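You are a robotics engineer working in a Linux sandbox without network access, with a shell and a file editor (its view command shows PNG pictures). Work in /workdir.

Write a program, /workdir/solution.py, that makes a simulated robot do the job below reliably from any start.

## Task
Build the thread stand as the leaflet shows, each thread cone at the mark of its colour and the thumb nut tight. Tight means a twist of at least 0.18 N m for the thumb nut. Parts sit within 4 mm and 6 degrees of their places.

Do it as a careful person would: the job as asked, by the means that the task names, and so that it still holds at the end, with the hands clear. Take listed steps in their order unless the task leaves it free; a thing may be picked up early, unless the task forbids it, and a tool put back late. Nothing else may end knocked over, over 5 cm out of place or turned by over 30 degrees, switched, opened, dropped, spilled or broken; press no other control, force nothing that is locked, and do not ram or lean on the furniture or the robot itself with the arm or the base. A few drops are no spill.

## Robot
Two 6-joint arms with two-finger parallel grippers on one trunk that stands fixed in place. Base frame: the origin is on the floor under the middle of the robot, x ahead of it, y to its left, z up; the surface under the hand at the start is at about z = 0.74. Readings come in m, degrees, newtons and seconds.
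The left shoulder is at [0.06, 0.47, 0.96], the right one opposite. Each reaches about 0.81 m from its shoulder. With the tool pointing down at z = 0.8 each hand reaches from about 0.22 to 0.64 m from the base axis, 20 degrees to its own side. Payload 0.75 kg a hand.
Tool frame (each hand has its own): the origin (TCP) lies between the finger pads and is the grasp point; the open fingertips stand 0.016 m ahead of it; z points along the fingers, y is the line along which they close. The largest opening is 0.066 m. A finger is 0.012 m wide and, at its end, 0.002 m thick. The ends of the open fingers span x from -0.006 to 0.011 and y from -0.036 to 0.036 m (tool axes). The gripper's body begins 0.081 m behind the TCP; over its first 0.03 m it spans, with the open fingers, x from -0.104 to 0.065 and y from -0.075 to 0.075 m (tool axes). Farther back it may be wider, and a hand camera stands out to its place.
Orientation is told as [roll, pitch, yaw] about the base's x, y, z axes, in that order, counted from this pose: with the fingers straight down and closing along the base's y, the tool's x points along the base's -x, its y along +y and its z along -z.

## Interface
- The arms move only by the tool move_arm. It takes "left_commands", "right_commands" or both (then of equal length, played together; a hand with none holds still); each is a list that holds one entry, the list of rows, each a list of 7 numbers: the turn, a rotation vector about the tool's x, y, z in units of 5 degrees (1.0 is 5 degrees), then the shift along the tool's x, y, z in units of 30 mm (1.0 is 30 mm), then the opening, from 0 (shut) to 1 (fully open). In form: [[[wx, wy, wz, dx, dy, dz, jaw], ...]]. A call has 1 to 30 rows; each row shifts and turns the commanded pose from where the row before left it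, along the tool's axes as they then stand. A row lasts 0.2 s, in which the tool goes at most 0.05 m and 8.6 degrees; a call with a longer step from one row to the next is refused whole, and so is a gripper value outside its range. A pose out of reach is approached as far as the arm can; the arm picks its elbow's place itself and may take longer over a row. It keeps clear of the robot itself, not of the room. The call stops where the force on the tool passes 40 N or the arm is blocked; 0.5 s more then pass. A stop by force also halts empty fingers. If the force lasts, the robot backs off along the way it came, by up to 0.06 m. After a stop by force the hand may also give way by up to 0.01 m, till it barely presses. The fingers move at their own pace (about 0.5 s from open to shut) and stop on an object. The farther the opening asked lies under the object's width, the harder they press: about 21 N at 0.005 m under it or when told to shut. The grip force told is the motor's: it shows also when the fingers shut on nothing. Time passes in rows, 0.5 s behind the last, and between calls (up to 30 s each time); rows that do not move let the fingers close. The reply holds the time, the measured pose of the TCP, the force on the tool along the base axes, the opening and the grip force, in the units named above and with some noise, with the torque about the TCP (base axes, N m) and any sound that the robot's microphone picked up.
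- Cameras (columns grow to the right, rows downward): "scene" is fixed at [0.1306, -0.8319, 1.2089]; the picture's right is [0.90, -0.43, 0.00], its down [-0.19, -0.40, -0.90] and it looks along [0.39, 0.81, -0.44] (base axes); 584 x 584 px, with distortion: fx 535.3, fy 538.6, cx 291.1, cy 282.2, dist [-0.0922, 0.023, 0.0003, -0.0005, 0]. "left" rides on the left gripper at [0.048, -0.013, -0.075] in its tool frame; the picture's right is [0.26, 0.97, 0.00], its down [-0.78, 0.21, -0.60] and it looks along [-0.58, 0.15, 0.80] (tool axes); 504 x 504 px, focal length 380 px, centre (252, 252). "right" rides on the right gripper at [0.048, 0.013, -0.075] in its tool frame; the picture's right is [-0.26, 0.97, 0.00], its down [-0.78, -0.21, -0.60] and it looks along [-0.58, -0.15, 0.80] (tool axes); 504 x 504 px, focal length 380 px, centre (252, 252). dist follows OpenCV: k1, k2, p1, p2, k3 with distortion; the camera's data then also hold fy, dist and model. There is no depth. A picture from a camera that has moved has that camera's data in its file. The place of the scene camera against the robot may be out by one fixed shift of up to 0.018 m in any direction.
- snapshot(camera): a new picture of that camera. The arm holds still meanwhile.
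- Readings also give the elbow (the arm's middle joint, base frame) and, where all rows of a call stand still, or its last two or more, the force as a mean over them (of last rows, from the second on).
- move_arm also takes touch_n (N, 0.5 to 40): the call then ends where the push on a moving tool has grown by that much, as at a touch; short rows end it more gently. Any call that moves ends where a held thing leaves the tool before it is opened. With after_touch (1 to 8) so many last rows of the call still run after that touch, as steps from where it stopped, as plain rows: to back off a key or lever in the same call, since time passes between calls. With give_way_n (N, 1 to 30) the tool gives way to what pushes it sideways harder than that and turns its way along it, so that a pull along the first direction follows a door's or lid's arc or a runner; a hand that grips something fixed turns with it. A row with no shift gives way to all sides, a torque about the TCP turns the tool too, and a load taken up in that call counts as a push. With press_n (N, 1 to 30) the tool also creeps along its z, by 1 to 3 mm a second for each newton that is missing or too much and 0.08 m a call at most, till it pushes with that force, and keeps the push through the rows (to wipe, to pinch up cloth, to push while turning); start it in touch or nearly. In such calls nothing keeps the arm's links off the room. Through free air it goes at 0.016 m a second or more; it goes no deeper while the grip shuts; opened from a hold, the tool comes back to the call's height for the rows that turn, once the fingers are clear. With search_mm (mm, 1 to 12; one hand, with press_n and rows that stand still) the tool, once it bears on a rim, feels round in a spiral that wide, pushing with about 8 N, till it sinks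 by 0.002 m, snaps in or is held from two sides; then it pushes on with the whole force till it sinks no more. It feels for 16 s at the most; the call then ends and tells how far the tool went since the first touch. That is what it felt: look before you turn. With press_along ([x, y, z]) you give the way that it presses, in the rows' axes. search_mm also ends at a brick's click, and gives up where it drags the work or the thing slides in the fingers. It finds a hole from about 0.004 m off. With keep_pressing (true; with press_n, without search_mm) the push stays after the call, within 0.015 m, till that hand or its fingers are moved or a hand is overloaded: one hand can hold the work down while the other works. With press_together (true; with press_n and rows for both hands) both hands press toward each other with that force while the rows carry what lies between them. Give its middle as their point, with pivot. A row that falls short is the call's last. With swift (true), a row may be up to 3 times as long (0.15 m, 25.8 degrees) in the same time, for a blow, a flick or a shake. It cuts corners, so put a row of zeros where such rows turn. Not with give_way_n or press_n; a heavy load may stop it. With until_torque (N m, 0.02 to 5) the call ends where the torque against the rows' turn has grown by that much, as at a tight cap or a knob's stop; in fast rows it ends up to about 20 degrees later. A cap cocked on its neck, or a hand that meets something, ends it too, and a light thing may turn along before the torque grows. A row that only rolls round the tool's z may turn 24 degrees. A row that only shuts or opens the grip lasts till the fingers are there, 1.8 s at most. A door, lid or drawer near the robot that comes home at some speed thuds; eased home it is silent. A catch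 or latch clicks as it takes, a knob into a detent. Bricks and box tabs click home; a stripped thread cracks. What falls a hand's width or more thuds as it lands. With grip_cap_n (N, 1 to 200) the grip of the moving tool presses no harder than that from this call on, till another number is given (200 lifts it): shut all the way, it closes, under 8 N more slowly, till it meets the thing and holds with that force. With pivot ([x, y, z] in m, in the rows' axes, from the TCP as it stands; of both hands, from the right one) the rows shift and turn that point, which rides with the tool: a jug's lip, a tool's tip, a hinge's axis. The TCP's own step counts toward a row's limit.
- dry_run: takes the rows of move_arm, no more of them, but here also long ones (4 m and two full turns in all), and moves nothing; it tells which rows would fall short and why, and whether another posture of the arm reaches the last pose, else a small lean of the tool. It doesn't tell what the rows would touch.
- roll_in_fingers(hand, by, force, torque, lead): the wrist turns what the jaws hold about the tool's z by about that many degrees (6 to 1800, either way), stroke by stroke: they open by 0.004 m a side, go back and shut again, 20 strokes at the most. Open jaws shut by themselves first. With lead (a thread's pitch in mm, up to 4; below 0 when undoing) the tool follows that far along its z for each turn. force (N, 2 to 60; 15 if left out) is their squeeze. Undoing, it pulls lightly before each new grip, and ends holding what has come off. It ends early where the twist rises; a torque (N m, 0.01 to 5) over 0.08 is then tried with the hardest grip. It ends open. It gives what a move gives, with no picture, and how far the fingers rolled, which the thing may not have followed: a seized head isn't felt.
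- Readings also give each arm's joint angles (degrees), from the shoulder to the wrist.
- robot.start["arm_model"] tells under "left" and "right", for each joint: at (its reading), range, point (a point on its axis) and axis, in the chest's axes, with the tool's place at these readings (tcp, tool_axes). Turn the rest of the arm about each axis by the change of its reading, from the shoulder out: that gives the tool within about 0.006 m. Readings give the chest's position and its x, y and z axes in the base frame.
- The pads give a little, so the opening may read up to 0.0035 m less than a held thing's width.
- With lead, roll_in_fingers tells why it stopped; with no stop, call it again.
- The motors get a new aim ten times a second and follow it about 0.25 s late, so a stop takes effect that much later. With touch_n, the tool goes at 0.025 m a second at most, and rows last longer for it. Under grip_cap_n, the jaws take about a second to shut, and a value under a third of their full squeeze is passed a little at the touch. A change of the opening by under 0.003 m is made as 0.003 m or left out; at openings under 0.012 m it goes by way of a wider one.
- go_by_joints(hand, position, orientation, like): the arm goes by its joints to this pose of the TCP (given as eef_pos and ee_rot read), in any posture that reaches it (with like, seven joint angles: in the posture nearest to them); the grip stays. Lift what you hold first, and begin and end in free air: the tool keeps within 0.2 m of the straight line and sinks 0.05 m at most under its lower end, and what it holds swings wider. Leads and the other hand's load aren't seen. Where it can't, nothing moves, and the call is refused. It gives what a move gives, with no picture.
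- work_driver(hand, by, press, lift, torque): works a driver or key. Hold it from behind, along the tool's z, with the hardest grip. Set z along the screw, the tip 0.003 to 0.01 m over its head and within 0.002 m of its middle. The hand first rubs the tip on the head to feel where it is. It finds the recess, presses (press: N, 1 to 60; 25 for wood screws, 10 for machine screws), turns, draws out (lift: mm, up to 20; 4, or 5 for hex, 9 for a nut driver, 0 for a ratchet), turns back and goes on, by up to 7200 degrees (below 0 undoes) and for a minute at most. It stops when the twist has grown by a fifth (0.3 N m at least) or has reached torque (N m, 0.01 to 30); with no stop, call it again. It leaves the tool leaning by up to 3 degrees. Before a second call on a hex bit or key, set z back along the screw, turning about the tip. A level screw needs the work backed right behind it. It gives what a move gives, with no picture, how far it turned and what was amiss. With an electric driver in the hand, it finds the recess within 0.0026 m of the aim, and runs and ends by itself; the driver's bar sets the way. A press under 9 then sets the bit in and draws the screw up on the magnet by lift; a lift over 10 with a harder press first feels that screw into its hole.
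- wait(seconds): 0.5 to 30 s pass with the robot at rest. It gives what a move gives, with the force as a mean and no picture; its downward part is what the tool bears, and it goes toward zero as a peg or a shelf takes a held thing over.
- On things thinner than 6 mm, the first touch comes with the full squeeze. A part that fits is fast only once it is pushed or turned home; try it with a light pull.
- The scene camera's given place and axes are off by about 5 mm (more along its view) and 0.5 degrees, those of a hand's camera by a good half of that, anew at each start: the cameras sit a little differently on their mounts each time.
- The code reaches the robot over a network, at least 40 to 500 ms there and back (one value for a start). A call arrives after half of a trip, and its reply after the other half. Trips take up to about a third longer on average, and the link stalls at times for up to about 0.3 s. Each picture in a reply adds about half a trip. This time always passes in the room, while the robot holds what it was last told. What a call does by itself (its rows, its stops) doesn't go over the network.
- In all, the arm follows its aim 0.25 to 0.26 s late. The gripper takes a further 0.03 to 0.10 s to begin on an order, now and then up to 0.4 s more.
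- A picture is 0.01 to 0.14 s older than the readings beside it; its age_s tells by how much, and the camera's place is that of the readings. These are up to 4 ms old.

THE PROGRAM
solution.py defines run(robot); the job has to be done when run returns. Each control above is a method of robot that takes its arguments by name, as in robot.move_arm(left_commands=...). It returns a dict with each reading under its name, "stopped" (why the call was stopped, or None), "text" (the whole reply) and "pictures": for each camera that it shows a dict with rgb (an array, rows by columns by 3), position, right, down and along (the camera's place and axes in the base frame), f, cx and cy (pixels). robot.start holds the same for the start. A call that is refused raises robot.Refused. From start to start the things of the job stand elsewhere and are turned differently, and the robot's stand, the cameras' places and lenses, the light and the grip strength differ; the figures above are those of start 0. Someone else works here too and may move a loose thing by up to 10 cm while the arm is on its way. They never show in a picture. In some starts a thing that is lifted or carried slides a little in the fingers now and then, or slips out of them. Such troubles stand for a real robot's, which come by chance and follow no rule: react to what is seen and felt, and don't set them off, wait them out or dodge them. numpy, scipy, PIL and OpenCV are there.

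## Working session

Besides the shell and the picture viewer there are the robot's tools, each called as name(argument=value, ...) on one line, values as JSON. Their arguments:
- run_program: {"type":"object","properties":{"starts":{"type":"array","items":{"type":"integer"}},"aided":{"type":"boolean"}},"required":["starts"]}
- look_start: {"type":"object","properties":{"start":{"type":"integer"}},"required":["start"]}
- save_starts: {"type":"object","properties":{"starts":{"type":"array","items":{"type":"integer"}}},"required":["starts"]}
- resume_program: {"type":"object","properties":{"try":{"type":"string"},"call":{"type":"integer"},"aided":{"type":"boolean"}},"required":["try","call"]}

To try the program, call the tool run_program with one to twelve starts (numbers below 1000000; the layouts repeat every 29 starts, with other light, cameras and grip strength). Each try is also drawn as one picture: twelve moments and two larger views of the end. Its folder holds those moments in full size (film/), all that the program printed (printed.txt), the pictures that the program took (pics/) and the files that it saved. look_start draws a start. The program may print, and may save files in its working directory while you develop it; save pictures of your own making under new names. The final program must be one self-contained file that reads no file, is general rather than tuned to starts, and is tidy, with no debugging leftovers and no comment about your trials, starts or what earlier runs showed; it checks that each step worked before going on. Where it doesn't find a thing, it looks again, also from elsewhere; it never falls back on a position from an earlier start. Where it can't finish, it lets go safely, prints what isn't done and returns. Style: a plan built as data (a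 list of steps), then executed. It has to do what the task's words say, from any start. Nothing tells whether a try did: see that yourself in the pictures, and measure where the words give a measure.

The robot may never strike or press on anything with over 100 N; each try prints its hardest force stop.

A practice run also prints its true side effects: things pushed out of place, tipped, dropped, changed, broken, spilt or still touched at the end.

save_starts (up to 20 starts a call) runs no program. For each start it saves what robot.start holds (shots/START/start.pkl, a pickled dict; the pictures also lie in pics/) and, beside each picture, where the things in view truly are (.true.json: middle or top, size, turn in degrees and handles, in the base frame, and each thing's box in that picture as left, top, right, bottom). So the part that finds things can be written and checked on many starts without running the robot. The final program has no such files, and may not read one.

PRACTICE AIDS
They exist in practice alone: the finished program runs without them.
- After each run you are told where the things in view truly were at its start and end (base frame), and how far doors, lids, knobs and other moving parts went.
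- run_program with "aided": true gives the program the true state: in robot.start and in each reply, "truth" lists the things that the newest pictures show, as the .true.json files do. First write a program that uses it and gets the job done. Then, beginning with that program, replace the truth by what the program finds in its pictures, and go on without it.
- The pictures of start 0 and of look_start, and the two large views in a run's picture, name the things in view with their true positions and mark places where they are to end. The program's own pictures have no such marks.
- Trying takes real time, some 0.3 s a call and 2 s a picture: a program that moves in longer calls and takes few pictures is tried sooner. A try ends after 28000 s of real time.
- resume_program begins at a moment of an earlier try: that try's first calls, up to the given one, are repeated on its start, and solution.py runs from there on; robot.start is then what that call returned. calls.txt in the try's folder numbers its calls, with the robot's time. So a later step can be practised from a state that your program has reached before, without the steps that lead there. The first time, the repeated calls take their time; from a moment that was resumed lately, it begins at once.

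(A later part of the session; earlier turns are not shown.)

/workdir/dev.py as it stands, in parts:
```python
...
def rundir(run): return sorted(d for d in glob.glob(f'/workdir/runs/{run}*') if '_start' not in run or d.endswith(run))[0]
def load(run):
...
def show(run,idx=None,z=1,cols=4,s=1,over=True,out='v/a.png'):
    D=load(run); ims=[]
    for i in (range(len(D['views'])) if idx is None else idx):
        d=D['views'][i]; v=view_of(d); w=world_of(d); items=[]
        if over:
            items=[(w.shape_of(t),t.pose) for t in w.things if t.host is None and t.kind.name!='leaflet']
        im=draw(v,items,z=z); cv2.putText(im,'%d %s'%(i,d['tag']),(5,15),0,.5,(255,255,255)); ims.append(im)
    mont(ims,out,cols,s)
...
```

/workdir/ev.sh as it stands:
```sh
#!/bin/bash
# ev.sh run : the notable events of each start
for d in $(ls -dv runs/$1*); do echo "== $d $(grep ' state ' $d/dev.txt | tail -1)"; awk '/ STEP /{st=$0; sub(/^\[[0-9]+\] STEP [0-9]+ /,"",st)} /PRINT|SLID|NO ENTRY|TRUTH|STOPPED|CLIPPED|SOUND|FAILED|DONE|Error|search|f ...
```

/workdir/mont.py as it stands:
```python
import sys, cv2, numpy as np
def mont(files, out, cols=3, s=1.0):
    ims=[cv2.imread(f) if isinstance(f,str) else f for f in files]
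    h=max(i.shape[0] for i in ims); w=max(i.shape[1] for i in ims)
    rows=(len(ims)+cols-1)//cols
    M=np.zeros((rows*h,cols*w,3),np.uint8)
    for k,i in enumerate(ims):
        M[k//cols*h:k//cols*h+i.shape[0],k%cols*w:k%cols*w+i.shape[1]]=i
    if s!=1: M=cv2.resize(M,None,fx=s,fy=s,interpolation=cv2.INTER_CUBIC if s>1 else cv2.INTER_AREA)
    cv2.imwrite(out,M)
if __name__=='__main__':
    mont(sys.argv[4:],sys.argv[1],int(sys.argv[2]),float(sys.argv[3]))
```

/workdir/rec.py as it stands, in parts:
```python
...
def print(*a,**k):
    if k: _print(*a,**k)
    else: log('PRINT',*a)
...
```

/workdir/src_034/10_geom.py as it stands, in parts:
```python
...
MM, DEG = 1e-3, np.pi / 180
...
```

run_program(starts=[37,30,31,32,33,34,36,40,56,57], aided=true)

```text
start 37: the program ran to its end; ended at 2097 s after 921 calls; force stops 0; side effects: none; picture: runs/034_start37/film.png
truly, at the start (base frame, m): thread stand base middle [0.434, 0.142, 0.768], turned -88.0 degrees; spool pin middle [0.471, -0.052, 0.796], turned -87.0 degrees; spool plate middle [0.302, -0.266, 0.744], turned -150.0 degrees; cone holder middle [0.279, 0.548, 0.759], turned 55.0 degrees; blue thread cone middle [0.431, 0.534, 0.795], turned -121.0 degrees; spool pin middle [0.473, -0.087, 0.796], turned -87.0 degrees; spool plate middle [0.627, -0.206, 0.744], turned 20.0 degrees; cone holder middle [0.287, 0.287, 0.759], turned 10.0 degrees; orange thread cone middle [0.548, 0.461, 0.795], turned 131.0 degrees; spool pin middle [0.475, -0.122, 0.796], turned -87.0 degrees; spool plate middle [0.334, -0.072, 0.744], turned 2.0 degrees; cone holder middle [0.292, 0.337, 0.759], turned -12.0 degrees; red thread cone middle [0.371, 0.354, 0.795], turned -118.0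 degrees; spool pin middle [0.476, -0.157, 0.796], turned -87.0 degrees; spool plate middle [0.391, -0.245, 0.744], turned -1.0 degrees; cone holder middle [0.279, 0.405, 0.759], turned -78.0 degrees
truly, at the end (base frame, m): thread stand base middle [0.296, -0.019, 0.768], turned -90.0 degrees; spool plate middle [0.284, 0.018, 0.776], turned 166.0 degrees; blue thread cone middle [0.283, 0.091, 0.836], turned 163.0 degrees; spool pin middle [0.284, 0.091, 0.802], turned -99.0 degrees; spool plate middle [0.284, -0.13, 0.776], turned 124.0 degrees; orange thread cone middle [0.286, 0.017, 0.836], turned 74.0 degrees; spool plate middle [0.284, 0.091, 0.776], turned 79.0 degrees; red thread cone middle [0.286, -0.056, 0.836], turned 170.0 degrees; spool plate middle [0.284, -0.057, 0.776], turned 44.0 degrees; green thread cone middle [0.284, -0.129, 0.836], turned -112.0 degrees; lower mast middle [0.342, -0.019, 0.82], turned 0.0 degrees; upper mast middle [0.341, -0.02, 0.914], turned 0.0 degrees; thread guide middle [0.314, -0.019, 0.956], turned -91.0 degrees; thumb nut middle [0.34, -0.02, 0.974], turned -80.0 degrees

start 30: the program ran to its end; ended at 2094 s after 960 calls; force stops 0; side effects: none; picture: runs/034_start30/film.png
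truly, at the start (base frame, m): thread stand base middle [0.504, 0.096, 0.768], turned -93.0 degrees; spool pin middle [0.548, -0.119, 0.796], turned -88.0 degrees; spool plate middle [0.329, -0.206, 0.744], turned 170.0 degrees; cone holder middle [0.399, 0.325, 0.759], turned -16.0 degrees; blue thread cone middle [0.49, 0.412, 0.795], turned -14.0 degrees; spool pin middle [0.549, -0.154, 0.796], turned -88.0 degrees; spool plate middle [0.634, -0.409, 0.744], turned 64.0 degrees; cone holder middle [0.449, 0.479, 0.759], turned -159.0 degrees; orange thread cone middle [0.677, 0.383, 0.795], turned 3.0 degrees; spool pin middle [0.55, -0.189, 0.796], turned -88.0 degrees; spool plate middle [0.326, -0.374, 0.744], turned -67.0 degrees; cone holder middle [0.301, 0.349, 0.759], turned 94.0 degrees; red thread cone middle [0.507, 0.325, 0.795], turned -82.0 degrees; spool pin middle [0.551, -0.224, 0.796], turned -88.0 degrees; spool plate middle [0.692, -0.224, 0.744], turned -165.0 degrees; cone holder middle [0.363, 0.267, 0.759], turned 13.0 degrees
truly, at the end (base frame, m): thread stand base middle [0.326, -0.043, 0.768], turned -89.0 degrees; spool plate middle [0.314, -0.007, 0.776], turned -122.0 degrees; blue thread cone middle [0.313, 0.068, 0.836], turned -71.0 degrees; spool plate middle [0.312, 0.068, 0.776], turned 108.0 degrees; orange thread cone middle [0.314, -0.008, 0.836], turned -42.0 degrees; spool plate middle [0.315, -0.081, 0.776], turned -21.0 degrees; red thread cone middle [0.315, -0.081, 0.836], turned -118.0 degrees; spool plate middle [0.315, -0.154, 0.776], turned -28.0 degrees; green thread cone middle [0.317, -0.154, 0.836], turned -86.0 degrees; lower mast middle [0.372, -0.042, 0.82], turned 1.0 degrees; upper mast middle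 [0.371, -0.042, 0.914], turned 3.0 degrees; thread guide middle [0.345, -0.044, 0.956], turned -88.0 degrees; thumb nut middle [0.371, -0.042, 0.974], turned 170.0 degrees; pin block middle [0.544, -0.218, 0.754], turned -88.0 degrees

start 31: the program ran to its end; ended at 1795 s after 871 calls; force stops 0; side effects: none; picture: runs/034_start31/film.png
truly, at the start (base frame, m): thread stand base middle [0.428, 0.052, 0.768], turned -95.0 degrees; spool pin middle [0.5, -0.181, 0.796], turned -95.0 degrees; spool plate middle [0.592, -0.229, 0.744], turned 170.0 degrees; cone holder middle [0.346, 0.276, 0.759], turned -141.0 degrees; blue thread cone middle [0.407, 0.387, 0.795], turned -112.0 degrees; spool pin middle [0.497, -0.216, 0.796], turned -95.0 degrees; spool plate middle [0.32, -0.351, 0.744], turned -124.0 degrees; cone holder middle [0.209, 0.259, 0.759], turned -139.0 degrees; orange thread cone middle [0.655, 0.321, 0.795], turned -128.0 degrees; spool pin middle [0.495, -0.251, 0.796], turned -95.0 degrees; spool plate middle [0.364, -0.178, 0.744], turned 84.0 degrees; cone holder middle [0.249, 0.32, 0.759], turned -44.0 degrees; red thread cone middle [0.44, 0.289, 0.795], turned -139.0 degrees; spool pin middle [0.492, -0.285, 0.796], turned -95.0 degrees; spool plate middle [0.684, -0.259, 0.744], turned -34.0 degrees; cone holder middle [0.278, 0.248, 0.759], turned 97.0 degrees
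truly, at the end (base frame, m): thread stand base middle [0.29, -0.025, 0.768], turned -87.0 degrees; spool plate middle [0.28, -0.062, 0.776], turned -49.0 degrees; blue thread cone middle [0.273, 0.085, 0.836], turned -153.0 degrees; spool plate middle [0.276, 0.012, 0.776], turned -151.0 degrees; orange thread cone middle [0.276, 0.01, 0.836], turned -172.0 degrees; spool plate middle [0.272, 0.086, 0.776], turned -176.0 degrees; red thread cone middle [0.28, -0.063, 0.836], turned 178.0 degrees; spool plate middle [0.283, -0.136, 0.776], turned 96.0 degrees; green thread cone middle [0.284, -0.134, 0.836], turned -139.0 degrees; lower mast middle [0.336, -0.022, 0.819], turned 4.0 degrees; upper mast middle [0.336, -0.022, 0.914], turned 5.0 degrees; thread guide middle [0.309, -0.024, 0.956], turned -86.0 degrees; thumb nut middle [0.335, -0.022, 0.974], turned 15.0 degrees; pin block middle [0.489, -0.279, 0.754], turned -94.0 degrees

start 32: the program ran to its end; ended at 1691 s after 854 calls; force stops 0; side effects: none; picture: runs/034_start32/film.png
truly, at the start (base frame, m): thread stand base middle [0.394, 0.091, 0.768], turned -87.0 degrees; spool pin middle [0.459, -0.105, 0.796], turned -91.0 degrees; spool plate middle [0.239, -0.181, 0.744], turned -119.0 degrees; cone holder middle [0.209, 0.316, 0.759], turned 127.0 degrees; blue thread cone middle [0.35, 0.339, 0.795], turned -111.0 degrees; spool pin middle [0.459, -0.14, 0.796], turned -91.0 degrees; spool plate middle [0.378, -0.139, 0.744], turned 39.0 degrees; cone holder middle [0.262, 0.405, 0.759], turned 87.0 degrees; orange thread cone middle [0.619, 0.397, 0.795], turned -112.0 degrees; spool pin middle [0.458, -0.175, 0.796], turned -91.0 degrees; spool plate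 middle [0.221, -0.317, 0.744], turned -90.0 degrees; cone holder middle [0.304, 0.496, 0.759], turned 145.0 degrees; red thread cone middle [0.44, 0.303, 0.795], turned 36.0 degrees; spool pin middle [0.458, -0.21, 0.796], turned -91.0 degrees; cone holder middle [0.458, 0.41, 0.759], turned -4.0 degrees; green thread cone middle [0.48, 0.517, 0.795], turned 53.0 degrees
truly, at the end (base frame, m): thread stand base middle [0.29, -0.022, 0.768], turned -87.0 degrees; spool plate middle [0.273, 0.088, 0.776], turned -162.0 degrees; blue thread cone middle [0.275, 0.087, 0.836], turned -139.0 degrees; spool plate middle [0.276, 0.015, 0.776], turned -77.0 degrees; orange thread cone middle [0.277, 0.014, 0.836], turned -21.0 degrees; spool plate middle [0.283, -0.134, 0.776], turned -146.0 degrees; red thread cone middle [0.279, -0.059, 0.836], turned -2.0 degrees; spool plate middle [0.279, -0.059, 0.776], turned 136.0 degrees; green thread cone middle [0.283, -0.134, 0.836], turned 15.0 degrees; lower mast middle [0.336, -0.02, 0.819], turned 4.0 degrees; upper mast middle [0.336, -0.02, 0.914], turned 5.0 degrees; thread guide middle [0.309, -0.022, 0.956], turned -86.0 degrees; thumb nut middle [0.336, -0.02, 0.974], turned -138.0 degrees; pin block middle [0.454, -0.205, 0.754], turned -90.0 degrees

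start 33: the program ran to its end; ended at 1891 s after 549 calls; force stops 0; side effects: none; picture: runs/034_start33/film.png
truly, at the start (base frame, m): thread stand base middle [0.445, 0.037, 0.768], turned -92.0 degrees; spool pin middle [0.5, -0.165, 0.796], turned -90.0 degrees; spool plate middle [0.32, -0.164, 0.744], turned 75.0 degrees; cone holder middle [0.277, 0.333, 0.759], turned 101.0 degrees; blue thread cone middle [0.339, 0.261, 0.795], turned -123.0 degrees; spool pin middle [0.5, -0.2, 0.796], turned -90.0 degrees; spool plate middle [0.287, -0.271, 0.744], turned 107.0 degrees; cone holder middle [0.256, 0.28, 0.759], turned -65.0 degrees; orange thread cone middle [0.612, 0.358, 0.795], turned 100.0 degrees; spool pin middle [0.5, -0.235, 0.796], turned -90.0 degrees; spool plate middle [0.6, -0.241, 0.744], turned -161.0 degrees; cone holder middle [0.352, 0.39, 0.759], turned -58.0 degrees; red thread cone middle [0.432, 0.328, 0.795], turned 92.0 degrees; spool pin middle [0.5, -0.27, 0.796], turned -90.0 degrees; spool plate middle [0.392, -0.302, 0.744], turned 101.0 degrees; cone holder middle [0.467, 0.441, 0.759], turned 40.0 degrees
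truly, at the end (base frame, m): thread stand base middle [0.445, 0.037, 0.768], turned -92.0 degrees; spool plate middle [0.32, -0.164, 0.744], turned 75.0 degrees; cone holder middle [0.277, 0.333, 0.759], turned 101.0 degrees; blue thread cone middle [0.339, 0.261, 0.795], turned -123.0 degrees; spool pin middle [0.5, -0.2, 0.796], turned -90.0 degrees; spool plate middle [0.287, -0.271, 0.744], turned 107.0 degrees; cone holder middle [0.256, 0.28, 0.759], turned -65.0 degrees; orange thread cone middle [0.612, 0.358, 0.795], turned 100.0 degrees; spool pin middle [0.5, -0.235, 0.796], turned -90.0 degrees; spool plate middle [0.6, -0.241, 0.744], turned -161.0 degrees; cone holder middle [0.352, 0.39, 0.759], turned -58.0 degrees; red thread cone middle [0.432, 0.328, 0.795], turned 92.0 degrees; spool pin middle [0.5, -0.27, 0.796], turned -90.0 degrees; spool plate middle [0.392, -0.302, 0.744], turned 101.0 degrees; cone holder middle [0.467, 0.441, 0.759], turned 40.0 degrees; green thread cone middle [0.661, 0.439, 0.795], turned 64.0 degrees

start 34: the program ran to its end; ended at 1671 s after 834 calls; force stops 0; side effects: none; picture: runs/034_start34/film.png
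truly, at the start (base frame, m): thread stand base middle [0.477, 0.039, 0.768], turned -89.0 degrees; spool pin middle [0.543, -0.152, 0.796], turned -92.0 degrees; spool plate middle [0.342, -0.181, 0.744], turned -10.0 degrees; cone holder middle [0.303, 0.353, 0.759], turned -108.0 degrees; blue thread cone middle [0.371, 0.331, 0.795], turned -90.0 degrees; spool pin middle [0.541, -0.187, 0.796], turned -92.0 degrees; spool plate middle [0.431, -0.249, 0.744], turned 24.0 degrees; cone holder middle [0.314, 0.232, 0.759], turned 57.0 degrees; orange thread cone middle [0.618, 0.42, 0.795], turned -150.0 degrees; spool pin middle [0.54, -0.222, 0.796], turned -92.0 degrees; spool plate middle [0.653, -0.408, 0.744], turned 37.0 degrees; cone holder middle [0.381, 0.264, 0.759], turned -40.0 degrees; red thread cone middle [0.563, 0.314, 0.795], turned 128.0 degrees; spool pin middle [0.539, -0.257, 0.796], turned -92.0 degrees; spool plate middle [0.434, -0.34, 0.744], turned 20.0 degrees; cone holder middle [0.405, 0.452, 0.759], turned -137.0 degrees
truly, at the end (base frame, m): thread stand base middle [0.326, -0.046, 0.768], turned -87.0 degrees; spool plate middle [0.306, 0.063, 0.776], turned -6.0 degrees; blue thread cone middle [0.306, 0.064, 0.836], turned -117.0 degrees; spool pin middle [0.307, 0.064, 0.802], turned -122.0 degrees; spool plate middle [0.311, -0.01, 0.776], turned 104.0 degrees; orange thread cone middle [0.311, -0.009, 0.836], turned 155.0 degrees; spool plate middle [0.321, -0.157, 0.776], turned 86.0 degrees; red thread cone middle [0.317, -0.085, 0.836], turned 72.0 degrees; spool plate middle [0.316, -0.084, 0.776], turned 35.0 degrees; green thread cone middle [0.32, -0.158, 0.836], turned -14.0 degrees; lower mast middle [0.371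, -0.044, 0.819], turned 4.0 degrees; upper mast middle [0.371, -0.043, 0.914], turned 5.0 degrees; thread guide middle [0.344, -0.045, 0.956], turned -87.0 degrees; thumb nut middle [0.371, -0.043, 0.974], turned 57.0 degrees; pin block middle [0.529, -0.253, 0.754], turned -90.0 degrees

start 36: the program ran to its end; ended at 1665 s after 809 calls; force stops 0; side effects: none; picture: runs/034_start36/film.png
truly, at the start (base frame, m): thread stand base middle [0.447, 0.024, 0.768], turned -93.0 degrees; spool pin middle [0.548, -0.201, 0.796], turned -93.0 degrees; spool plate middle [0.46, -0.317, 0.744], turned 133.0 degrees; cone holder middle [0.367, 0.434, 0.759], turned -166.0 degrees; blue thread cone middle [0.343, 0.241, 0.795], turned 11.0 degrees; spool pin middle [0.546, -0.236, 0.796], turned -93.0 degrees; spool plate middle [0.266, -0.206, 0.744], turned 56.0 degrees; cone holder middle [0.571, 0.299, 0.759], turned 17.0 degrees; orange thread cone middle [0.459, 0.335, 0.795], turned -15.0 degrees; spool pin middle [0.544, -0.271, 0.796], turned -93.0 degrees; spool plate middle [0.41, -0.445, 0.744], turned -144.0 degrees; cone holder middle [0.469, 0.499, 0.759], turned -69.0 degrees; red thread cone middle [0.437, 0.254, 0.795], turned -86.0 degrees; spool pin middle [0.542, -0.306, 0.796], turned -93.0 degrees; spool plate middle [0.248, -0.44, 0.744], turned 73.0 degrees; cone holder middle [0.515, 0.226, 0.759], turned -101.0 degrees
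truly, at the end (base frame, m): thread stand base middle [0.295, -0.026, 0.768], turned -88.0 degrees; spool plate middle [0.284, -0.063, 0.776], turned 166.0 degrees; blue thread cone middle [0.279, 0.084, 0.836], turned -3.0 degrees; spool plate middle [0.279, 0.085, 0.776], turned 14.0 degrees; orange thread cone middle [0.281, 0.012, 0.836], turned -57.0 degrees; spool plate middle [0.281, 0.012, 0.776], turned -141.0 degrees; red thread cone middle [0.283, -0.062, 0.836], turned -146.0 degrees; spool plate middle [0.287, -0.136, 0.776], turned 76.0 degrees; green thread cone middle [0.287, -0.139, 0.836], turned -89.0 degrees; lower mast middle [0.341, -0.024, 0.819], turned 3.0 degrees; upper mast middle [0.34, -0.024, 0.914], turned 3.0 degrees; thread guide middle [0.314, -0.025, 0.956], turned -88.0 degrees; thumb nut middle [0.34, -0.024, 0.974], turned -114.0 degrees; pin block middle [0.538, -0.3, 0.754], turned -92.0 degrees

start 40: the program ran to its end; ended at 1623 s after 815 calls; force stops 0; side effects: none; picture: runs/034_start40/film.png
truly, at the start (base frame, m): thread stand base middle [0.512, 0.054, 0.768], turned -90.0 degrees; spool pin middle [0.54, -0.168, 0.796], turned -88.0 degrees; spool plate middle [0.311, -0.144, 0.744], turned -32.0 degrees; cone holder middle [0.411, 0.359, 0.759], turned 99.0 degrees; blue thread cone middle [0.416, 0.294, 0.795], turned -14.0 degrees; spool pin middle [0.542, -0.203, 0.796], turned -88.0 degrees; spool plate middle [0.432, -0.178, 0.744], turned 147.0 degrees; cone holder middle [0.382, 0.206, 0.759], turned 179.0 degrees; orange thread cone middle [0.675, 0.363, 0.795], turned 92.0 degrees; spool pin middle [0.543, -0.238, 0.796], turned -88.0 degrees; spool plate middle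 [0.646, -0.31, 0.744], turned 6.0 degrees; cone holder middle [0.364, 0.416, 0.759], turned 171.0 degrees; red thread cone middle [0.532, 0.308, 0.795], turned -170.0 degrees; spool pin middle [0.545, -0.272, 0.796], turned -88.0 degrees; spool plate middle [0.424, -0.331, 0.744], turned 142.0 degrees; cone holder middle [0.453, 0.418, 0.759], turned -1.0 degrees
truly, at the end (base frame, m): thread stand base middle [0.325, -0.044, 0.768], turned -87.0 degrees; spool plate middle [0.31, -0.008, 0.776], turned 19.0 degrees; blue thread cone middle [0.307, 0.065, 0.836], turned -37.0 degrees; spool plate middle [0.307, 0.066, 0.776], turned 163.0 degrees; orange thread cone middle [0.312, -0.008, 0.836], turned 51.0 degrees; spool plate middle [0.318, -0.156, 0.776], turned 39.0 degrees; red thread cone middle [0.314, -0.082, 0.836], turned 132.0 degrees; spool plate middle [0.314, -0.082, 0.776], turned 176.0 degrees; green thread cone middle [0.317, -0.155, 0.836], turned 166.0 degrees; lower mast middle [0.37, -0.041, 0.82], turned 3.0 degrees; upper mast middle [0.369, -0.041, 0.914], turned 3.0 degrees; thread guide middle [0.342, -0.042, 0.956], turned -88.0 degrees; thumb nut middle [0.368, -0.041, 0.974], turned -155.0 degrees; pin block middle [0.539, -0.266, 0.754], turned -86.0 degrees

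start 56: the program ran to its end; ended at 1887 s after 915 calls; force stops 0; side effects: none; picture: runs/034_start56/film.png
truly, at the start (base frame, m): thread stand base middle [0.495, 0.047, 0.768], turned -96.0 degrees; spool pin middle [0.557, -0.165, 0.796], turned -90.0 degrees; spool plate middle [0.356, -0.43, 0.744], turned -90.0 degrees; cone holder middle [0.424, 0.292, 0.759], turned -30.0 degrees; blue thread cone middle [0.361, 0.405, 0.795], turned -97.0 degrees; spool pin middle [0.558, -0.2, 0.796], turned -90.0 degrees; spool plate middle [0.446, -0.234, 0.744], turned -71.0 degrees; cone holder middle [0.498, 0.241, 0.759], turned 73.0 degrees; orange thread cone middle [0.578, 0.351, 0.795], turned -70.0 degrees; spool pin middle [0.558, -0.235, 0.796], turned -90.0 degrees; spool plate middle [0.646, -0.244, 0.744], turned 24.0 degrees; cone holder middle [0.272, 0.069, 0.759], turned 52.0 degrees; red thread cone middle [0.351, 0.244, 0.795], turned -93.0 degrees; spool pin middle [0.558, -0.27, 0.796], turned -90.0 degrees; spool plate middle [0.356, -0.212, 0.744], turned 111.0 degrees; cone holder middle [0.488, 0.492, 0.759], turned -115.0 degrees
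truly, at the end (base frame, m): thread stand base middle [0.326, -0.044, 0.768], turned -86.0 degrees; blue thread cone middle [0.306, 0.068, 0.836], turned -138.0 degrees; spool pin middle [0.306, 0.066, 0.802], turned -119.0 degrees; spool plate middle [0.306, 0.067, 0.776], turned -54.0 degrees; orange thread cone middle [0.312, -0.008, 0.836], turned -115.0 degrees; spool plate middle [0.323, -0.155, 0.776], turned 59.0 degrees; red thread cone middle [0.317, -0.083, 0.836], turned -118.0 degrees; spool plate middle [0.312, -0.007, 0.776], turned 176.0 degrees; green thread cone middle [0.323, -0.155, 0.836], turned -7.0 degrees; lower mast middle [0.372, -0.04, 0.82], turned 4.0 degrees; upper mast middle [0.371, -0.04, 0.914], turned 5.0 degrees; thread guide middle [0.344, -0.042, 0.956], turned -86.0 degrees; thumb nut middle [0.37, -0.04, 0.974], turned -85.0 degrees; pin block middle [0.549, -0.265, 0.754], turned -87.0 degrees

start 57: the program ran to its end; ended at 1781 s after 882 calls; force stops 0; side effects: none; picture: runs/034_start57/film.png
truly, at the start (base frame, m): thread stand base middle [0.496, 0.064, 0.768], turned -88.0 degrees; spool pin middle [0.477, -0.167, 0.796], turned -82.0 degrees; spool plate middle [0.263, -0.168, 0.744], turned 31.0 degrees; cone holder middle [0.333, 0.191, 0.759], turned 174.0 degrees; blue thread cone middle [0.456, 0.383, 0.795], turned 30.0 degrees; spool pin middle [0.482, -0.202, 0.796], turned -82.0 degrees; spool plate middle [0.369, -0.431, 0.744], turned -141.0 degrees; cone holder middle [0.353, 0.279, 0.759], turned -172.0 degrees; orange thread cone middle [0.673, 0.317, 0.795], turned 15.0 degrees; spool pin middle [0.486, -0.237, 0.796], turned -82.0 degrees; spool plate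 middle [0.383, -0.164, 0.744], turned -106.0 degrees; cone holder middle [0.613, 0.387, 0.759], turned 147.0 degrees; red thread cone middle [0.513, 0.27, 0.795], turned -63.0 degrees; spool pin middle [0.491, -0.272, 0.796], turned -82.0 degrees; spool plate middle [0.393, -0.323, 0.744], turned -97.0 degrees; cone holder middle [0.306, 0.429, 0.759], turned 167.0 degrees
truly, at the end (base frame, m): thread stand base middle [0.327, -0.049, 0.768], turned -87.0 degrees; spool plate middle [0.31, 0.062, 0.776], turned -99.0 degrees; blue thread cone middle [0.309, 0.06, 0.836], turned -11.0 degrees; spool plate middle [0.316, -0.086, 0.776], turned -77.0 degrees; orange thread cone middle [0.313, -0.011, 0.836], turned -29.0 degrees; spool plate middle [0.313, -0.012, 0.776], turned -44.0 degrees; red thread cone middle [0.317, -0.087, 0.836], turned -93.0 degrees; spool plate middle [0.321, -0.16, 0.776], turned -94.0 degrees; green thread cone middle [0.32, -0.16, 0.836], turned -21.0 degrees; lower mast middle [0.372, -0.047, 0.82], turned 3.0 degrees; upper mast middle [0.371, -0.047, 0.914], turned 3.0 degrees; thread guide middle [0.345, -0.048, 0.956], turned -87.0 degrees; thumb nut middle [0.371, -0.047, 0.974], turned -111.0 degrees; pin block middle [0.484, -0.266, 0.754], turned -82.0 degrees
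```

```bash
cd /workdir; ./ev.sh 034 140 14
```

```text
== runs/034_start30 [960] state s25 t=2094 real=1850 cpu=211 mb=467
[103] PRINT find the parts: not found: holder
[387] held v101 True sup 0.90 n 63 [-4.8 0.2 -1.7] [-0.1 -0. -0. ] SLID pin
[406] TRUTH pin held [547. -225. 828.] off [2.6 -1.7 -12.8] tilt 0 yaw -96.0
[409] held v105 True sup 0.97 n 67 [3.1 0.2 14.9] [0. 0.5 -0. ] SLID pin
[506] CLIPPED ['right hand out of reach, approached as far as the arm can: row 28 (row 28: joint 6 at its end (1 is at the shoulder); short 
[507] PRINT plate 4: the right arm was at the end of its reach
[686] TRUTH red cone held [503. 318. 795.] off [3.5 -10.6 -46.1] tilt 0 yaw -75.0
[687] TRUTH red cone held [504. 318. 795.] off [1.6 -8.9 -53.7] tilt 0 yaw -75.0
[687] STOPPED row 1 (left hand): the held thing left the tool
[687] PRINT cone 3: the left arm was stopped: stopped in row 1 (left hand): the held thing left the tool
[691] search red cone [503.1 326.7 793.7]
[693] found at [499. 319.6 739.9] [-0. 0. 1.]
[731] TRUTH orange cone held [673. 383. 823.] off [3.6 -2.5 -12.9] tilt 1 yaw 3.0
[732] held v154 True sup 0.77 n 124 [5.9 -0. 11.6] [0.3 -0.2 -0.2] SLID orange cone
== runs/034_start31 [871] state s25 t=1795 real=1745 cpu=169 mb=466
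[870] PRINT The thumb nut took a twist of about 0.32 N m.
[871] ALL DONE grip 32.6
== runs/034_start32 [854] state s25 t=1691 real=1560 cpu=154 mb=459
[472] TRUTH holder [307. 427. 759.] off [45.9 20.9 -0. ] tilt 0 yaw 86.0
[473] PRINT holder 2: the holder is not at its place
[473] search holder [261.1 406.1 740. ]
[476] found at [306.2 428.6 740. ] [-0. 0. 1.]
[591] TRUTH red cone held [439. 304. 815.] off [0.6 -1.8 -28. ] tilt 1 yaw 41.0
[592] held v105 True sup 0.74 n 117 [4.2 -0.1 28.2] [0.8 -0.8 -0.2] SLID red cone
[853] PRINT The thumb nut took a twist of about 0.32 N m.
[854] ALL DONE grip 33.1
== runs/034_start33 [549] state failed t=1890 real=1385 cpu=381 mb=552
[108] PRINT find the parts: not found: holder
[221] PRINT find the parts: not found: holder
[334] PRINT find the parts: not found: holder
[440] PRINT find the parts: not found: holder
[549] PRINT find the parts: not found: holder
[549] FAILED find the parts
== runs/034_start34 [834] state s25 t=1670 real=1587 cpu=144 mb=465
[65] PRINT slide the base within reach: the guide arm is not at its place
[65] search guide arm [355.8 56.7 740.4]
[69] found at [324.3 0. 740.1] [0. 0. 1.]
[833] PRINT The thumb nut took a twist of about 0.35 N m.
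[834] ALL DONE grip 32.4
== runs/034_start36 [809] state s25 t=1665 real=1563 cpu=139 mb=465
[808] PRINT The thumb nut took a twist of about 0.41 N m.
[809] ALL DONE grip 31.3
== runs/034_start37 [921] state s25 t=2096 real=1916 cpu=196 mb=465
[145] TRUTH holder [259. 226. 759.] off [-19.9 -61.2 -0. ] tilt 0 yaw 19.0
[146] TRUTH holder [254. 217. 759.] off [-24.9 -70.2 -0. ] tilt 0 yaw 19.0
[146] PRINT slide the base within reach: the holder is not at its place
[146] search holder [278.9 287.2 740. ]
[148] found at [247.2 217.8 740. ] [-0. 0. 1.]
[567] CLIPPED ["left hand out of reach, approached as far as the arm can: row 4 (row 4: the arm would meet the robot's body; short by 0.007 
[568] PRINT holder 1: the left arm was at the end of its reach
[920] PRINT The thumb nut took a twist of about 0.31 N m.
[921] ALL DONE grip 27.7
== runs/034_start40 [815] state s25 t=1623 real=1541 cpu=145 mb=467
[814] PRINT The thumb nut took a twist of about 0.42 N m.
[815] ALL DONE grip 31.9
== runs/034_start56 [915] state s25 t=1887 real=1717 cpu=163 mb=466
[914] PRINT The thumb nut took a twist of about 0.34 N m.
[915] ALL DONE grip 32.7
== runs/034_start57 [882] state s25 t=1781 real=1648 cpu=169 mb=458
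[754] held v132 True sup 0.92 n 113 [-3.7 0.2 -4. ] [0. -0.7 0.1] SLID guide arm
[881] PRINT The thumb nut took a twist of about 0.45 N m.
[882] ALL DONE grip 32.7
```

```bash
cd /workdir && cat dev.py; head -40 runs/034_start33/dev.txt | cut -c1-160; echo; head -30 runs/034_start30/dev.txt | cut -c1-160; cat t43.py
```

```text
import glob,pickle,json,sys,time
for f in sorted(glob.glob('/workdir/src/*.py')): exec(compile(open(f).read(),f,'exec'))
from mont import mont
np.set_printoptions(precision=3,suppress=True,linewidth=200)
def campose(p): 
    U,_,V=np.linalg.svd(np.array([p['right'],p['down'],p['along']]).T); return frame(p['position'],U@V)
def draw(view,items,crop=None,z=2):
    im=cv2.resize(view.rgb[...,::-1].clip(0,255).astype('uint8'),None,fx=z,fy=z,interpolation=cv2.INTER_CUBIC)
    for k,(sh,T) in enumerate(items):
        for u in view.outline(sh,T)[1]:
            cv2.circle(im,tuple(np.int32(((u+.5)*z-.5)*8)),5,[(0,255,0),(255,0,255),(0,255,255),(255,255,0)][k%4],-1,cv2.LINE_AA,3)
    if crop:
        c=np.int32(view.project(np.array(crop[0]))*z); r=crop[1]*z; c=np.clip(c,r,im.shape[0]-r)
        im=im[c[1]-r:c[1]+r,c[0]-r:c[0]+r]
    return im[::-1,::-1].copy()
def shots(log):
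    out=[]
    for t,r in pickle.load(open(log,'rb')):
        if 'left_eef_pos' in r: last=r
        if t.startswith('snap'):
            h=t.split()[1]; out.append((h,last,r['pictures'][h],r.get('truth')))
    return out
def refine(build,g,obs,sig,iters=4,cov=spread(5,5,3,3),reach=2.0,names=None):
    """obs: list of [view,pose]; refines shape parameters g (mm) with prior sig"""
    g=np.array(g,float); g0=g.copy(); sig=np.maximum(np.broadcast_to(sig,g.shape),1e-4); G=[o[1] for o in obs]
    for it in range(iters):
        sh=build(g); D=[]
        for i in range(len(g)):
            for e in (1e-3,-1e-3):
                s2=build(g+e*np.eye(len(g))[i])
                if len(s2.data)==len(sh.data): break
            D.append((s2.data[:,:3]-sh.data[:,:3])/e)
        D=np.array(D); H=np.diag(1/sig**2); b=(g0-g)/sig**2; sup=[]
        for o,gs in zip(obs,G):
            v=o[0]; f=Fit(v,sh,gs,cov,o[1],(reach+1,reach,1.5)); o[1]=T=f.pose; sup.append(f.support)
            idx=sh.seen_from(carry(inv(T),v.pose[:3,3])); idx=idx[v.shows(carry(T,sh.data[idx,:3]))]
            P,uv,n,pa,w=v.outline(sh,T)
            if len(uv)<8: continue
            off,wo=v.edges(uv,n,pa,reach)
            gr=np.stack([((v.project(P+1e-5*e)-uv)*n).sum(1)/1e-5 for e in np.eye(3)],1)
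            J=np.c_[gr,np.cross(P-T[:3,3],gr)]; K=((D[:,idx]@T[:3,:3].T)*gr).sum(2).T
            w=w*wo**2/(1+(off/(reach*.6))**2)**2
            sft=lever(gs[:3,3]-v.pose[:3,3]); pr=inv(cov+sft@v.doubt@sft.T)
            A=inv(J.T@(J*w[:,None])+pr); C=K.T@(J*w[:,None])
            H+=K.T@(K*w[:,None])-C@A@C.T; b+=K.T@(w*off)-C@A@(J.T@(w*off)+pr@gap(T,gs))
        g=g+np.linalg.solve(H,b)
    sd=np.sqrt(np.diag(inv(H)))
    print('support %.2f'%np.mean(sup),' '.join('%s=%.2f(%.2f)'%(n,a,b) for n,a,b in zip(names.split(',') if names else range(99),g,sd)))
    return g
def plot(series,xl,yl,w=440,h=300,title='',line=False):
    im=np.full((h,w,3),255,np.uint8); f=lambda x,y:(int((x-xl[0])/(xl[1]-xl[0])*(w-1)),int((yl[1]-y)/(yl[1]-yl[0])*(h-1)))
    st=10**np.floor(np.log10((yl[1]-yl[0])/2.5)); st*=5 if (yl[1]-yl[0])/st>14 else 1
    for y in np.arange(np.ceil(yl[0]/st)*st,yl[1],st): cv2.line(im,f(xl[0],y),f(xl[1],y),(215,)*3); cv2.putText(im,'%g'%round(y,3),f(xl[0],y),0,.35,(90,)*3)
    cv2.line(im,f(0,yl[0]),f(0,yl[1]),(215,)*3); cv2.putText(im,title,(40,14),0,.5,(0,0,0))
    for k,(x,y) in enumerate(series):
        c=[(0,0,220),(220,0,0),(0,150,0),(0,150,220),(200,0,200),(0,0,0)][k%6]; P=[f(a,b) for a,b in zip(x,y)]
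        for p in P: cv2.circle(im,p,2,c,-1)
        if line: cv2.polylines(im,[np.int32(P)],False,c,1)
    return im
import os
def rundir(run): return sorted(d for d in glob.glob(f'/workdir/runs/{run}*') if '_start' not in run or d.endswith(run))[0]
def load(run):
    dr=rundir(run); f=open(dr+'/views.pkl','rb'); D=pickle.load(f)
    if 'views' in D: return D
    V=[D]
    while True:
        try: V.append(pickle.load(f))
        except Exception: break
    P=sorted([p for p in glob.glob(dr+'/pics/*.png') if not os.path.basename(p).startswith('000')],key=lambda p:int(os.path.basename(p).split('_')[0]))
    for d,p in zip(V,P[-len(V):] if len(P)>len(V)+1 else P): d['file']=p
    E=dr+'/end.pkl' if os.path.exists(dr+'/end.pkl') else max(glob.glob(dr+'/state_*.pkl'),key=os.path.getmtime,default=None)
    return dict(views=V,cal=E and pickle.load(open(E,'rb'))['cal'])
def view_of(d):
    pic=dict(d['pic'],rgb=cv2.imdecode(d['pic']['rgb'],1)) if 'pic' in d else dict(f=d['f'],cx=252,cy=252,rgb=cv2.imread(d['file'])[...,::-1])
    v=View(pic,d['hand'],d['motors'],finger_mask(d['mount'],d['width'])); v.pose,v.doubt=d['pose'],d['doubt']; v.tag=d['tag']; v.d=d; return v
def tri(obs):
    A=np.zeros((3,3)); b=np.zeros(3)
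    for v,uv in obs: r=v.ray(uv); M=np.eye(3)-np.outer(r,r); A+=M; b+=M@v.pose[:3,3]
    p=np.linalg.solve(A,b); return (p-[0,0,TABLE])/MM,round(max(norm(v.project(p)-uv) for v,uv in obs),1)
import copy as copymod
def moved(s,T):
    s=copymod.deepcopy(s); R=T[:3,:3]; s.data[:,:3]=carry(T,s.data[:,:3])
    for i in (3,6,9,12): s.data[:,i:i+3]=s.data[:,i:i+3]@R.T
    s.blocks=[(f@R.T,o+(f@R.T)@T[:3,3]) for f,o in s.blocks]; return s
def fitpart(build,names,g,sig,views,T,psig=(5,5,4,.01,.01,.01),reaches=(5,4,3,2,1.5),crop=70,z=3,mid=.02):
    n=len(g); G=np.r_[g,np.zeros(6)]; U=[MM]*3+[DEG]*3
    b=lambda G:moved(build(G[:n]),nudged(frame(R=T[:3,:3]),G[n:]*U))
    for v in views: v.doubt=spread(.3,.3,.05,.05)
    import io,contextlib
    for r in reaches:
        with contextlib.redirect_stdout(io.StringIO()) as o: G=refine(b,G,[[v,frame(T[:3,3])] for v in views],np.r_[np.broadcast_to(sig,n),psig],2,spread(.01,.01,.001,.001),r,names+',x,y,z,lx,ly,yaw')
    print(o.getvalue(),end=''); P=nudged(T,G[n:]*U)
    return [draw(v,[(build(G[:n]),P)],(carry(P,[0,0,mid]),crop),z) for v in views]
def load_views(run):
    D=load(run); cal=Calibration(); cal.__dict__.update(D['cal'])
    for d in D['views']: d['pose']=cal.camera(d['hand'],d['motors'])[0]; d['doubt']=cal.doubt(d['hand'],d['motors']); d['mount']=cal.mount(d['hand'])
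    return D,cal,[view_of(d) for d in D['views']]
def world_of(d):
    w=World(); w.things=[Thing(KINDS[r[0]],r[1],None,r[4] and Seat(*r[4]) if len(r)>4 else None,r[3]) for r in d['things']]
    for t,r in zip(w.things,d['things']): t.host=w.things[r[2]] if r[2]>=0 else None
    for t in w.things:
        if t.held: t.pose=d['tool']@d['in_hand']
    return w
def show(run,idx=None,z=1,cols=4,s=1,over=True,out='v/a.png'):
    D=load(run); ims=[]
    for i in (range(len(D['views'])) if idx is None else idx):
        d=D['views'][i]; v=view_of(d); w=world_of(d); items=[]
        if over:
            items=[(w.shape_of(t),t.pose) for t in w.things if t.host is None and t.kind.name!='leaflet']
        im=draw(v,items,z=z); cv2.putText(im,'%d %s'%(i,d['tag']),(5,15),0,.5,(255,255,255)); ims.append(im)
    mont(ims,out,cols,s)
def crops(items,r=70,z=3,cols=4,s=1,out='v/a.png',both=True):
    """items: (run, view index); crops around the held part's middle"""
    ims=[]
    for run,i in items:
        d=load(run)['views'][i]; v=view_of(d); w=world_of(d); h=[t for t in w.things if t.held][0]
        c=(carry(h.pose,UP*h.kind.top*.25),r)
        ims.append(draw(v,[(h.kind.shape,h.pose)],c,z)); cv2.putText(ims[-1],'%s %d'%(run,i),(5,15),0,.5,(255,255,255))
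        if both: ims.append(draw(v,[],c,z))
    mont(ims,out,cols,s)
[0] STEP 0 find the parts
[108] PRINT find the parts: not found: holder
[221] PRINT find the parts: not found: holder
[334] PRINT find the parts: not found: holder
[440] PRINT find the parts: not found: holder
[549] PRINT find the parts: not found: holder
[549] FAILED find the parts
[549] state failed t=1890 real=1385 cpu=381 mb=552

[0] STEP 0 find the parts
[103] PRINT find the parts: not found: holder
[176] state s1 t=552 real=519 cpu=105 mb=467
[176] STEP 1 lay out the guide arm
[176] state s2 t=552 real=519 cpu=105 mb=467
[176] STEP 2 lay out the thumb nut
[176] state s3 t=552 real=519 cpu=105 mb=467
[176] STEP 3 slide the base within reach
[176] pick guide arm right tilt 10 side 90 [362.6  57.7 739.7] q [ 59.3  60.2  47.8   3.   62.4 -16.6]
[179]   fit guide arm v71 True sup 0.95 n 235 [ 0.1 -0.5  0.1 -0.1  0.  -0.2]
[180]   settle 1 calls miss 0.8 [-0.7  0.2 -2.8 -0.6  0.3 -0.1]
[181]   line short [-0.3  0.8  0.3  0.1  0.1  0. ] F [ -7.8 -14.1   2.7]
[186]   settle 5 calls miss 1.2 [-0.7 -0.9 -0.2 -0.2  0.1  0.1]
[188]   line short [ 2.6  3.   7.8  1.2 -0.7 -0.1] F [-0.3  1.5 -6.5]
[188]   width 23.0 in hand [ 6.8  0.  28.3]
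[188]   put down at [ 436. -400.  740.]
[191]   held v72 True sup 0.80 n 111 [-1.9  0.3 -0.2] [-0.1 -0.6  0.3] 
[192]   settle 1 calls miss 1.6 [ 1.   1.2 -1.1  0.3  0.   0.1]
[193]   line short [-0.7 -0.3 -2.1  0.  -0.  -0.2] F [-7.8 -2.7  7.9]
[195]   line short [ 0.7  0.2  2.1  0.1 -0.4 -0.3] F [-0.5 -0.2 -5.4]
[197]   fit guide arm v73 True sup 0.96 n 232 [ 0.5 -0.3 -0.1  0.  -0.1  0.2]
[197] pick plate right tilt 0 side 0 [ 326.2 -204.2  740.1] q [ 45.   28.5 114.   -0.   37.5  -0.5]
[200]   fit plate v74 True sup 1.00 n 208 [-0.4  0.1  0.5 -0.   0.  -0.6]
[201]   settle 1 calls miss 0.8 [ 0.9 -0.1 -2.6 -0.5  0.3 -0.4]
[202]   line short [ 0.3  0.1 -0.1  0.1 -0.3 -0.2] F [-4.7 -4.5  2.8]
[203]   settle 1 calls miss 0.9 [-0.9 -0.2 -0.4 -0.1  0.2  0.5]
[205]   line short [ 1.6  1.5  2.5  0.4 -0.4 -0. ] F [-1.6  0.3 -5.3]
[205]   width 54.7 in hand [ 2.8  0.  18.1]
[205]   put down at [ 316. -280.  740.]
[207]   held v75 True sup 0.98 n 176 [-1.5  0.3 -1. ] [-0.1 -0.3 -0.1] 
from dev import *
def near(run,idx,name,r=70,z=3,cols=4,both=True,out='v/a.png',h=.5):
    D=load(run); ims=[]
    for i in idx:
        d=D['views'][i]; v=view_of(d); w=world_of(d); t=w.all(name)[0] if isinstance(name,str) else w.things[name]
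        c=(carry(t.pose,UP*t.kind.top*h),r)
        ims.append(draw(v,[(t.kind.shape,t.pose)],c,z)); cv2.putText(ims[-1],'%d'%i,(5,15),0,.5,(255,255,255))
        if both: ims.append(draw(v,[],c,z))
    mont(ims,out,cols,1)
if __name__=='__main__':
    near(sys.argv[1],map(int,sys.argv[3:]),sys.argv[2])
```

```bash
cd /workdir && cat > t50.py <<'E'
from dev import *
run=sys.argv[1]; S=pickle.load(open(rundir(run)+'/state_failed.pkl','rb')) if os.path.exists(rundir(run)+'/state_failed.pkl') else pickle.load(open(rundir(run)+'/state_s1.pkl','rb'))
for r in S['things']: print(r[0],(r[1][:3,3]/MM).round())
print(S['table'])
E
python t50.py 034_start33 | grep -v 'pin\|mast'; python t50.py 034_start30 | grep 'holder\|cone\|array'; python - <<'E'
import json,glob
for s in (4,1):
    for f in glob.glob(f'/workdir/shots/{s}/**/*scene*.true.json',recursive=True):
        d=json.load(open(f)); d=d['things'] if isinstance(d,dict) and 'things' in d else d
        print(s,[(t['name'],t.get('centre')) for t in d if 'holder' in t['name'] or 'cone' in t['name']])
E
python -c "
from dev import *
show('034_start33',[12,13,14,15,16,17,18,26,27,28,29,30],cols=4,s=.7)"
```

```text
base [446.  31. 740.]
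leaflet [548.  44. 740.]
rack [ 495. -269.  740.]
blue cone [343. 257. 740.]
orange cone [617. 350. 740.]
red cone [436. 323. 740.]
green cone [667. 431. 740.]
guide arm [186.  44. 740.]
plate [ 317. -167.  740.]
plate [ 283. -274.  740.]
plate [ 389. -306.  740.]
plate [ 597. -248.  740.]
holder [474. 436. 740.]
holder [358. 386. 740.]
thumb nut [ 365. -385.  740.]
holder [281. 329. 740.]
(array([ 0.198, -0.564]), array([0.743, 0.636]))
blue cone [485. 414. 740.]
orange cone [671. 386. 741.]
red cone [502. 327. 740.]
green cone [587. 449. 740.]
holder [444. 481. 740.]
holder [296. 350. 740.]
holder [394. 327. 740.]
holder [359. 269. 740.]
(array([ 0.246, -0.5  ]), array([0.791, 0.7  ]))
4 [('cone holder', [0.277, 0.333, 0.759]), ('blue thread cone', [0.339, 0.261, 0.795]), ('cone holder', [0.256, 0.28, 0.759]), ('orange thread cone', [0.612, 0.358, 0.795]), ('cone holder', [0.352, 0.39, 0.759]), ('red thread cone', [0.432, 0.328, 0.795]), ('cone holder', [0.467, 0.441, 0.759])]
1 [('cone holder', [0.399, 0.325, 0.759]), ('blue thread cone', [0.49, 0.412, 0.795]), ('cone holder', [0.449, 0.479, 0.759]), ('orange thread cone', [0.677, 0.383, 0.795]), ('cone holder', [0.301, 0.349, 0.759]), ('red thread cone', [0.507, 0.325, 0.795]), ('cone holder', [0.363, 0.267, 0.759])]
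```

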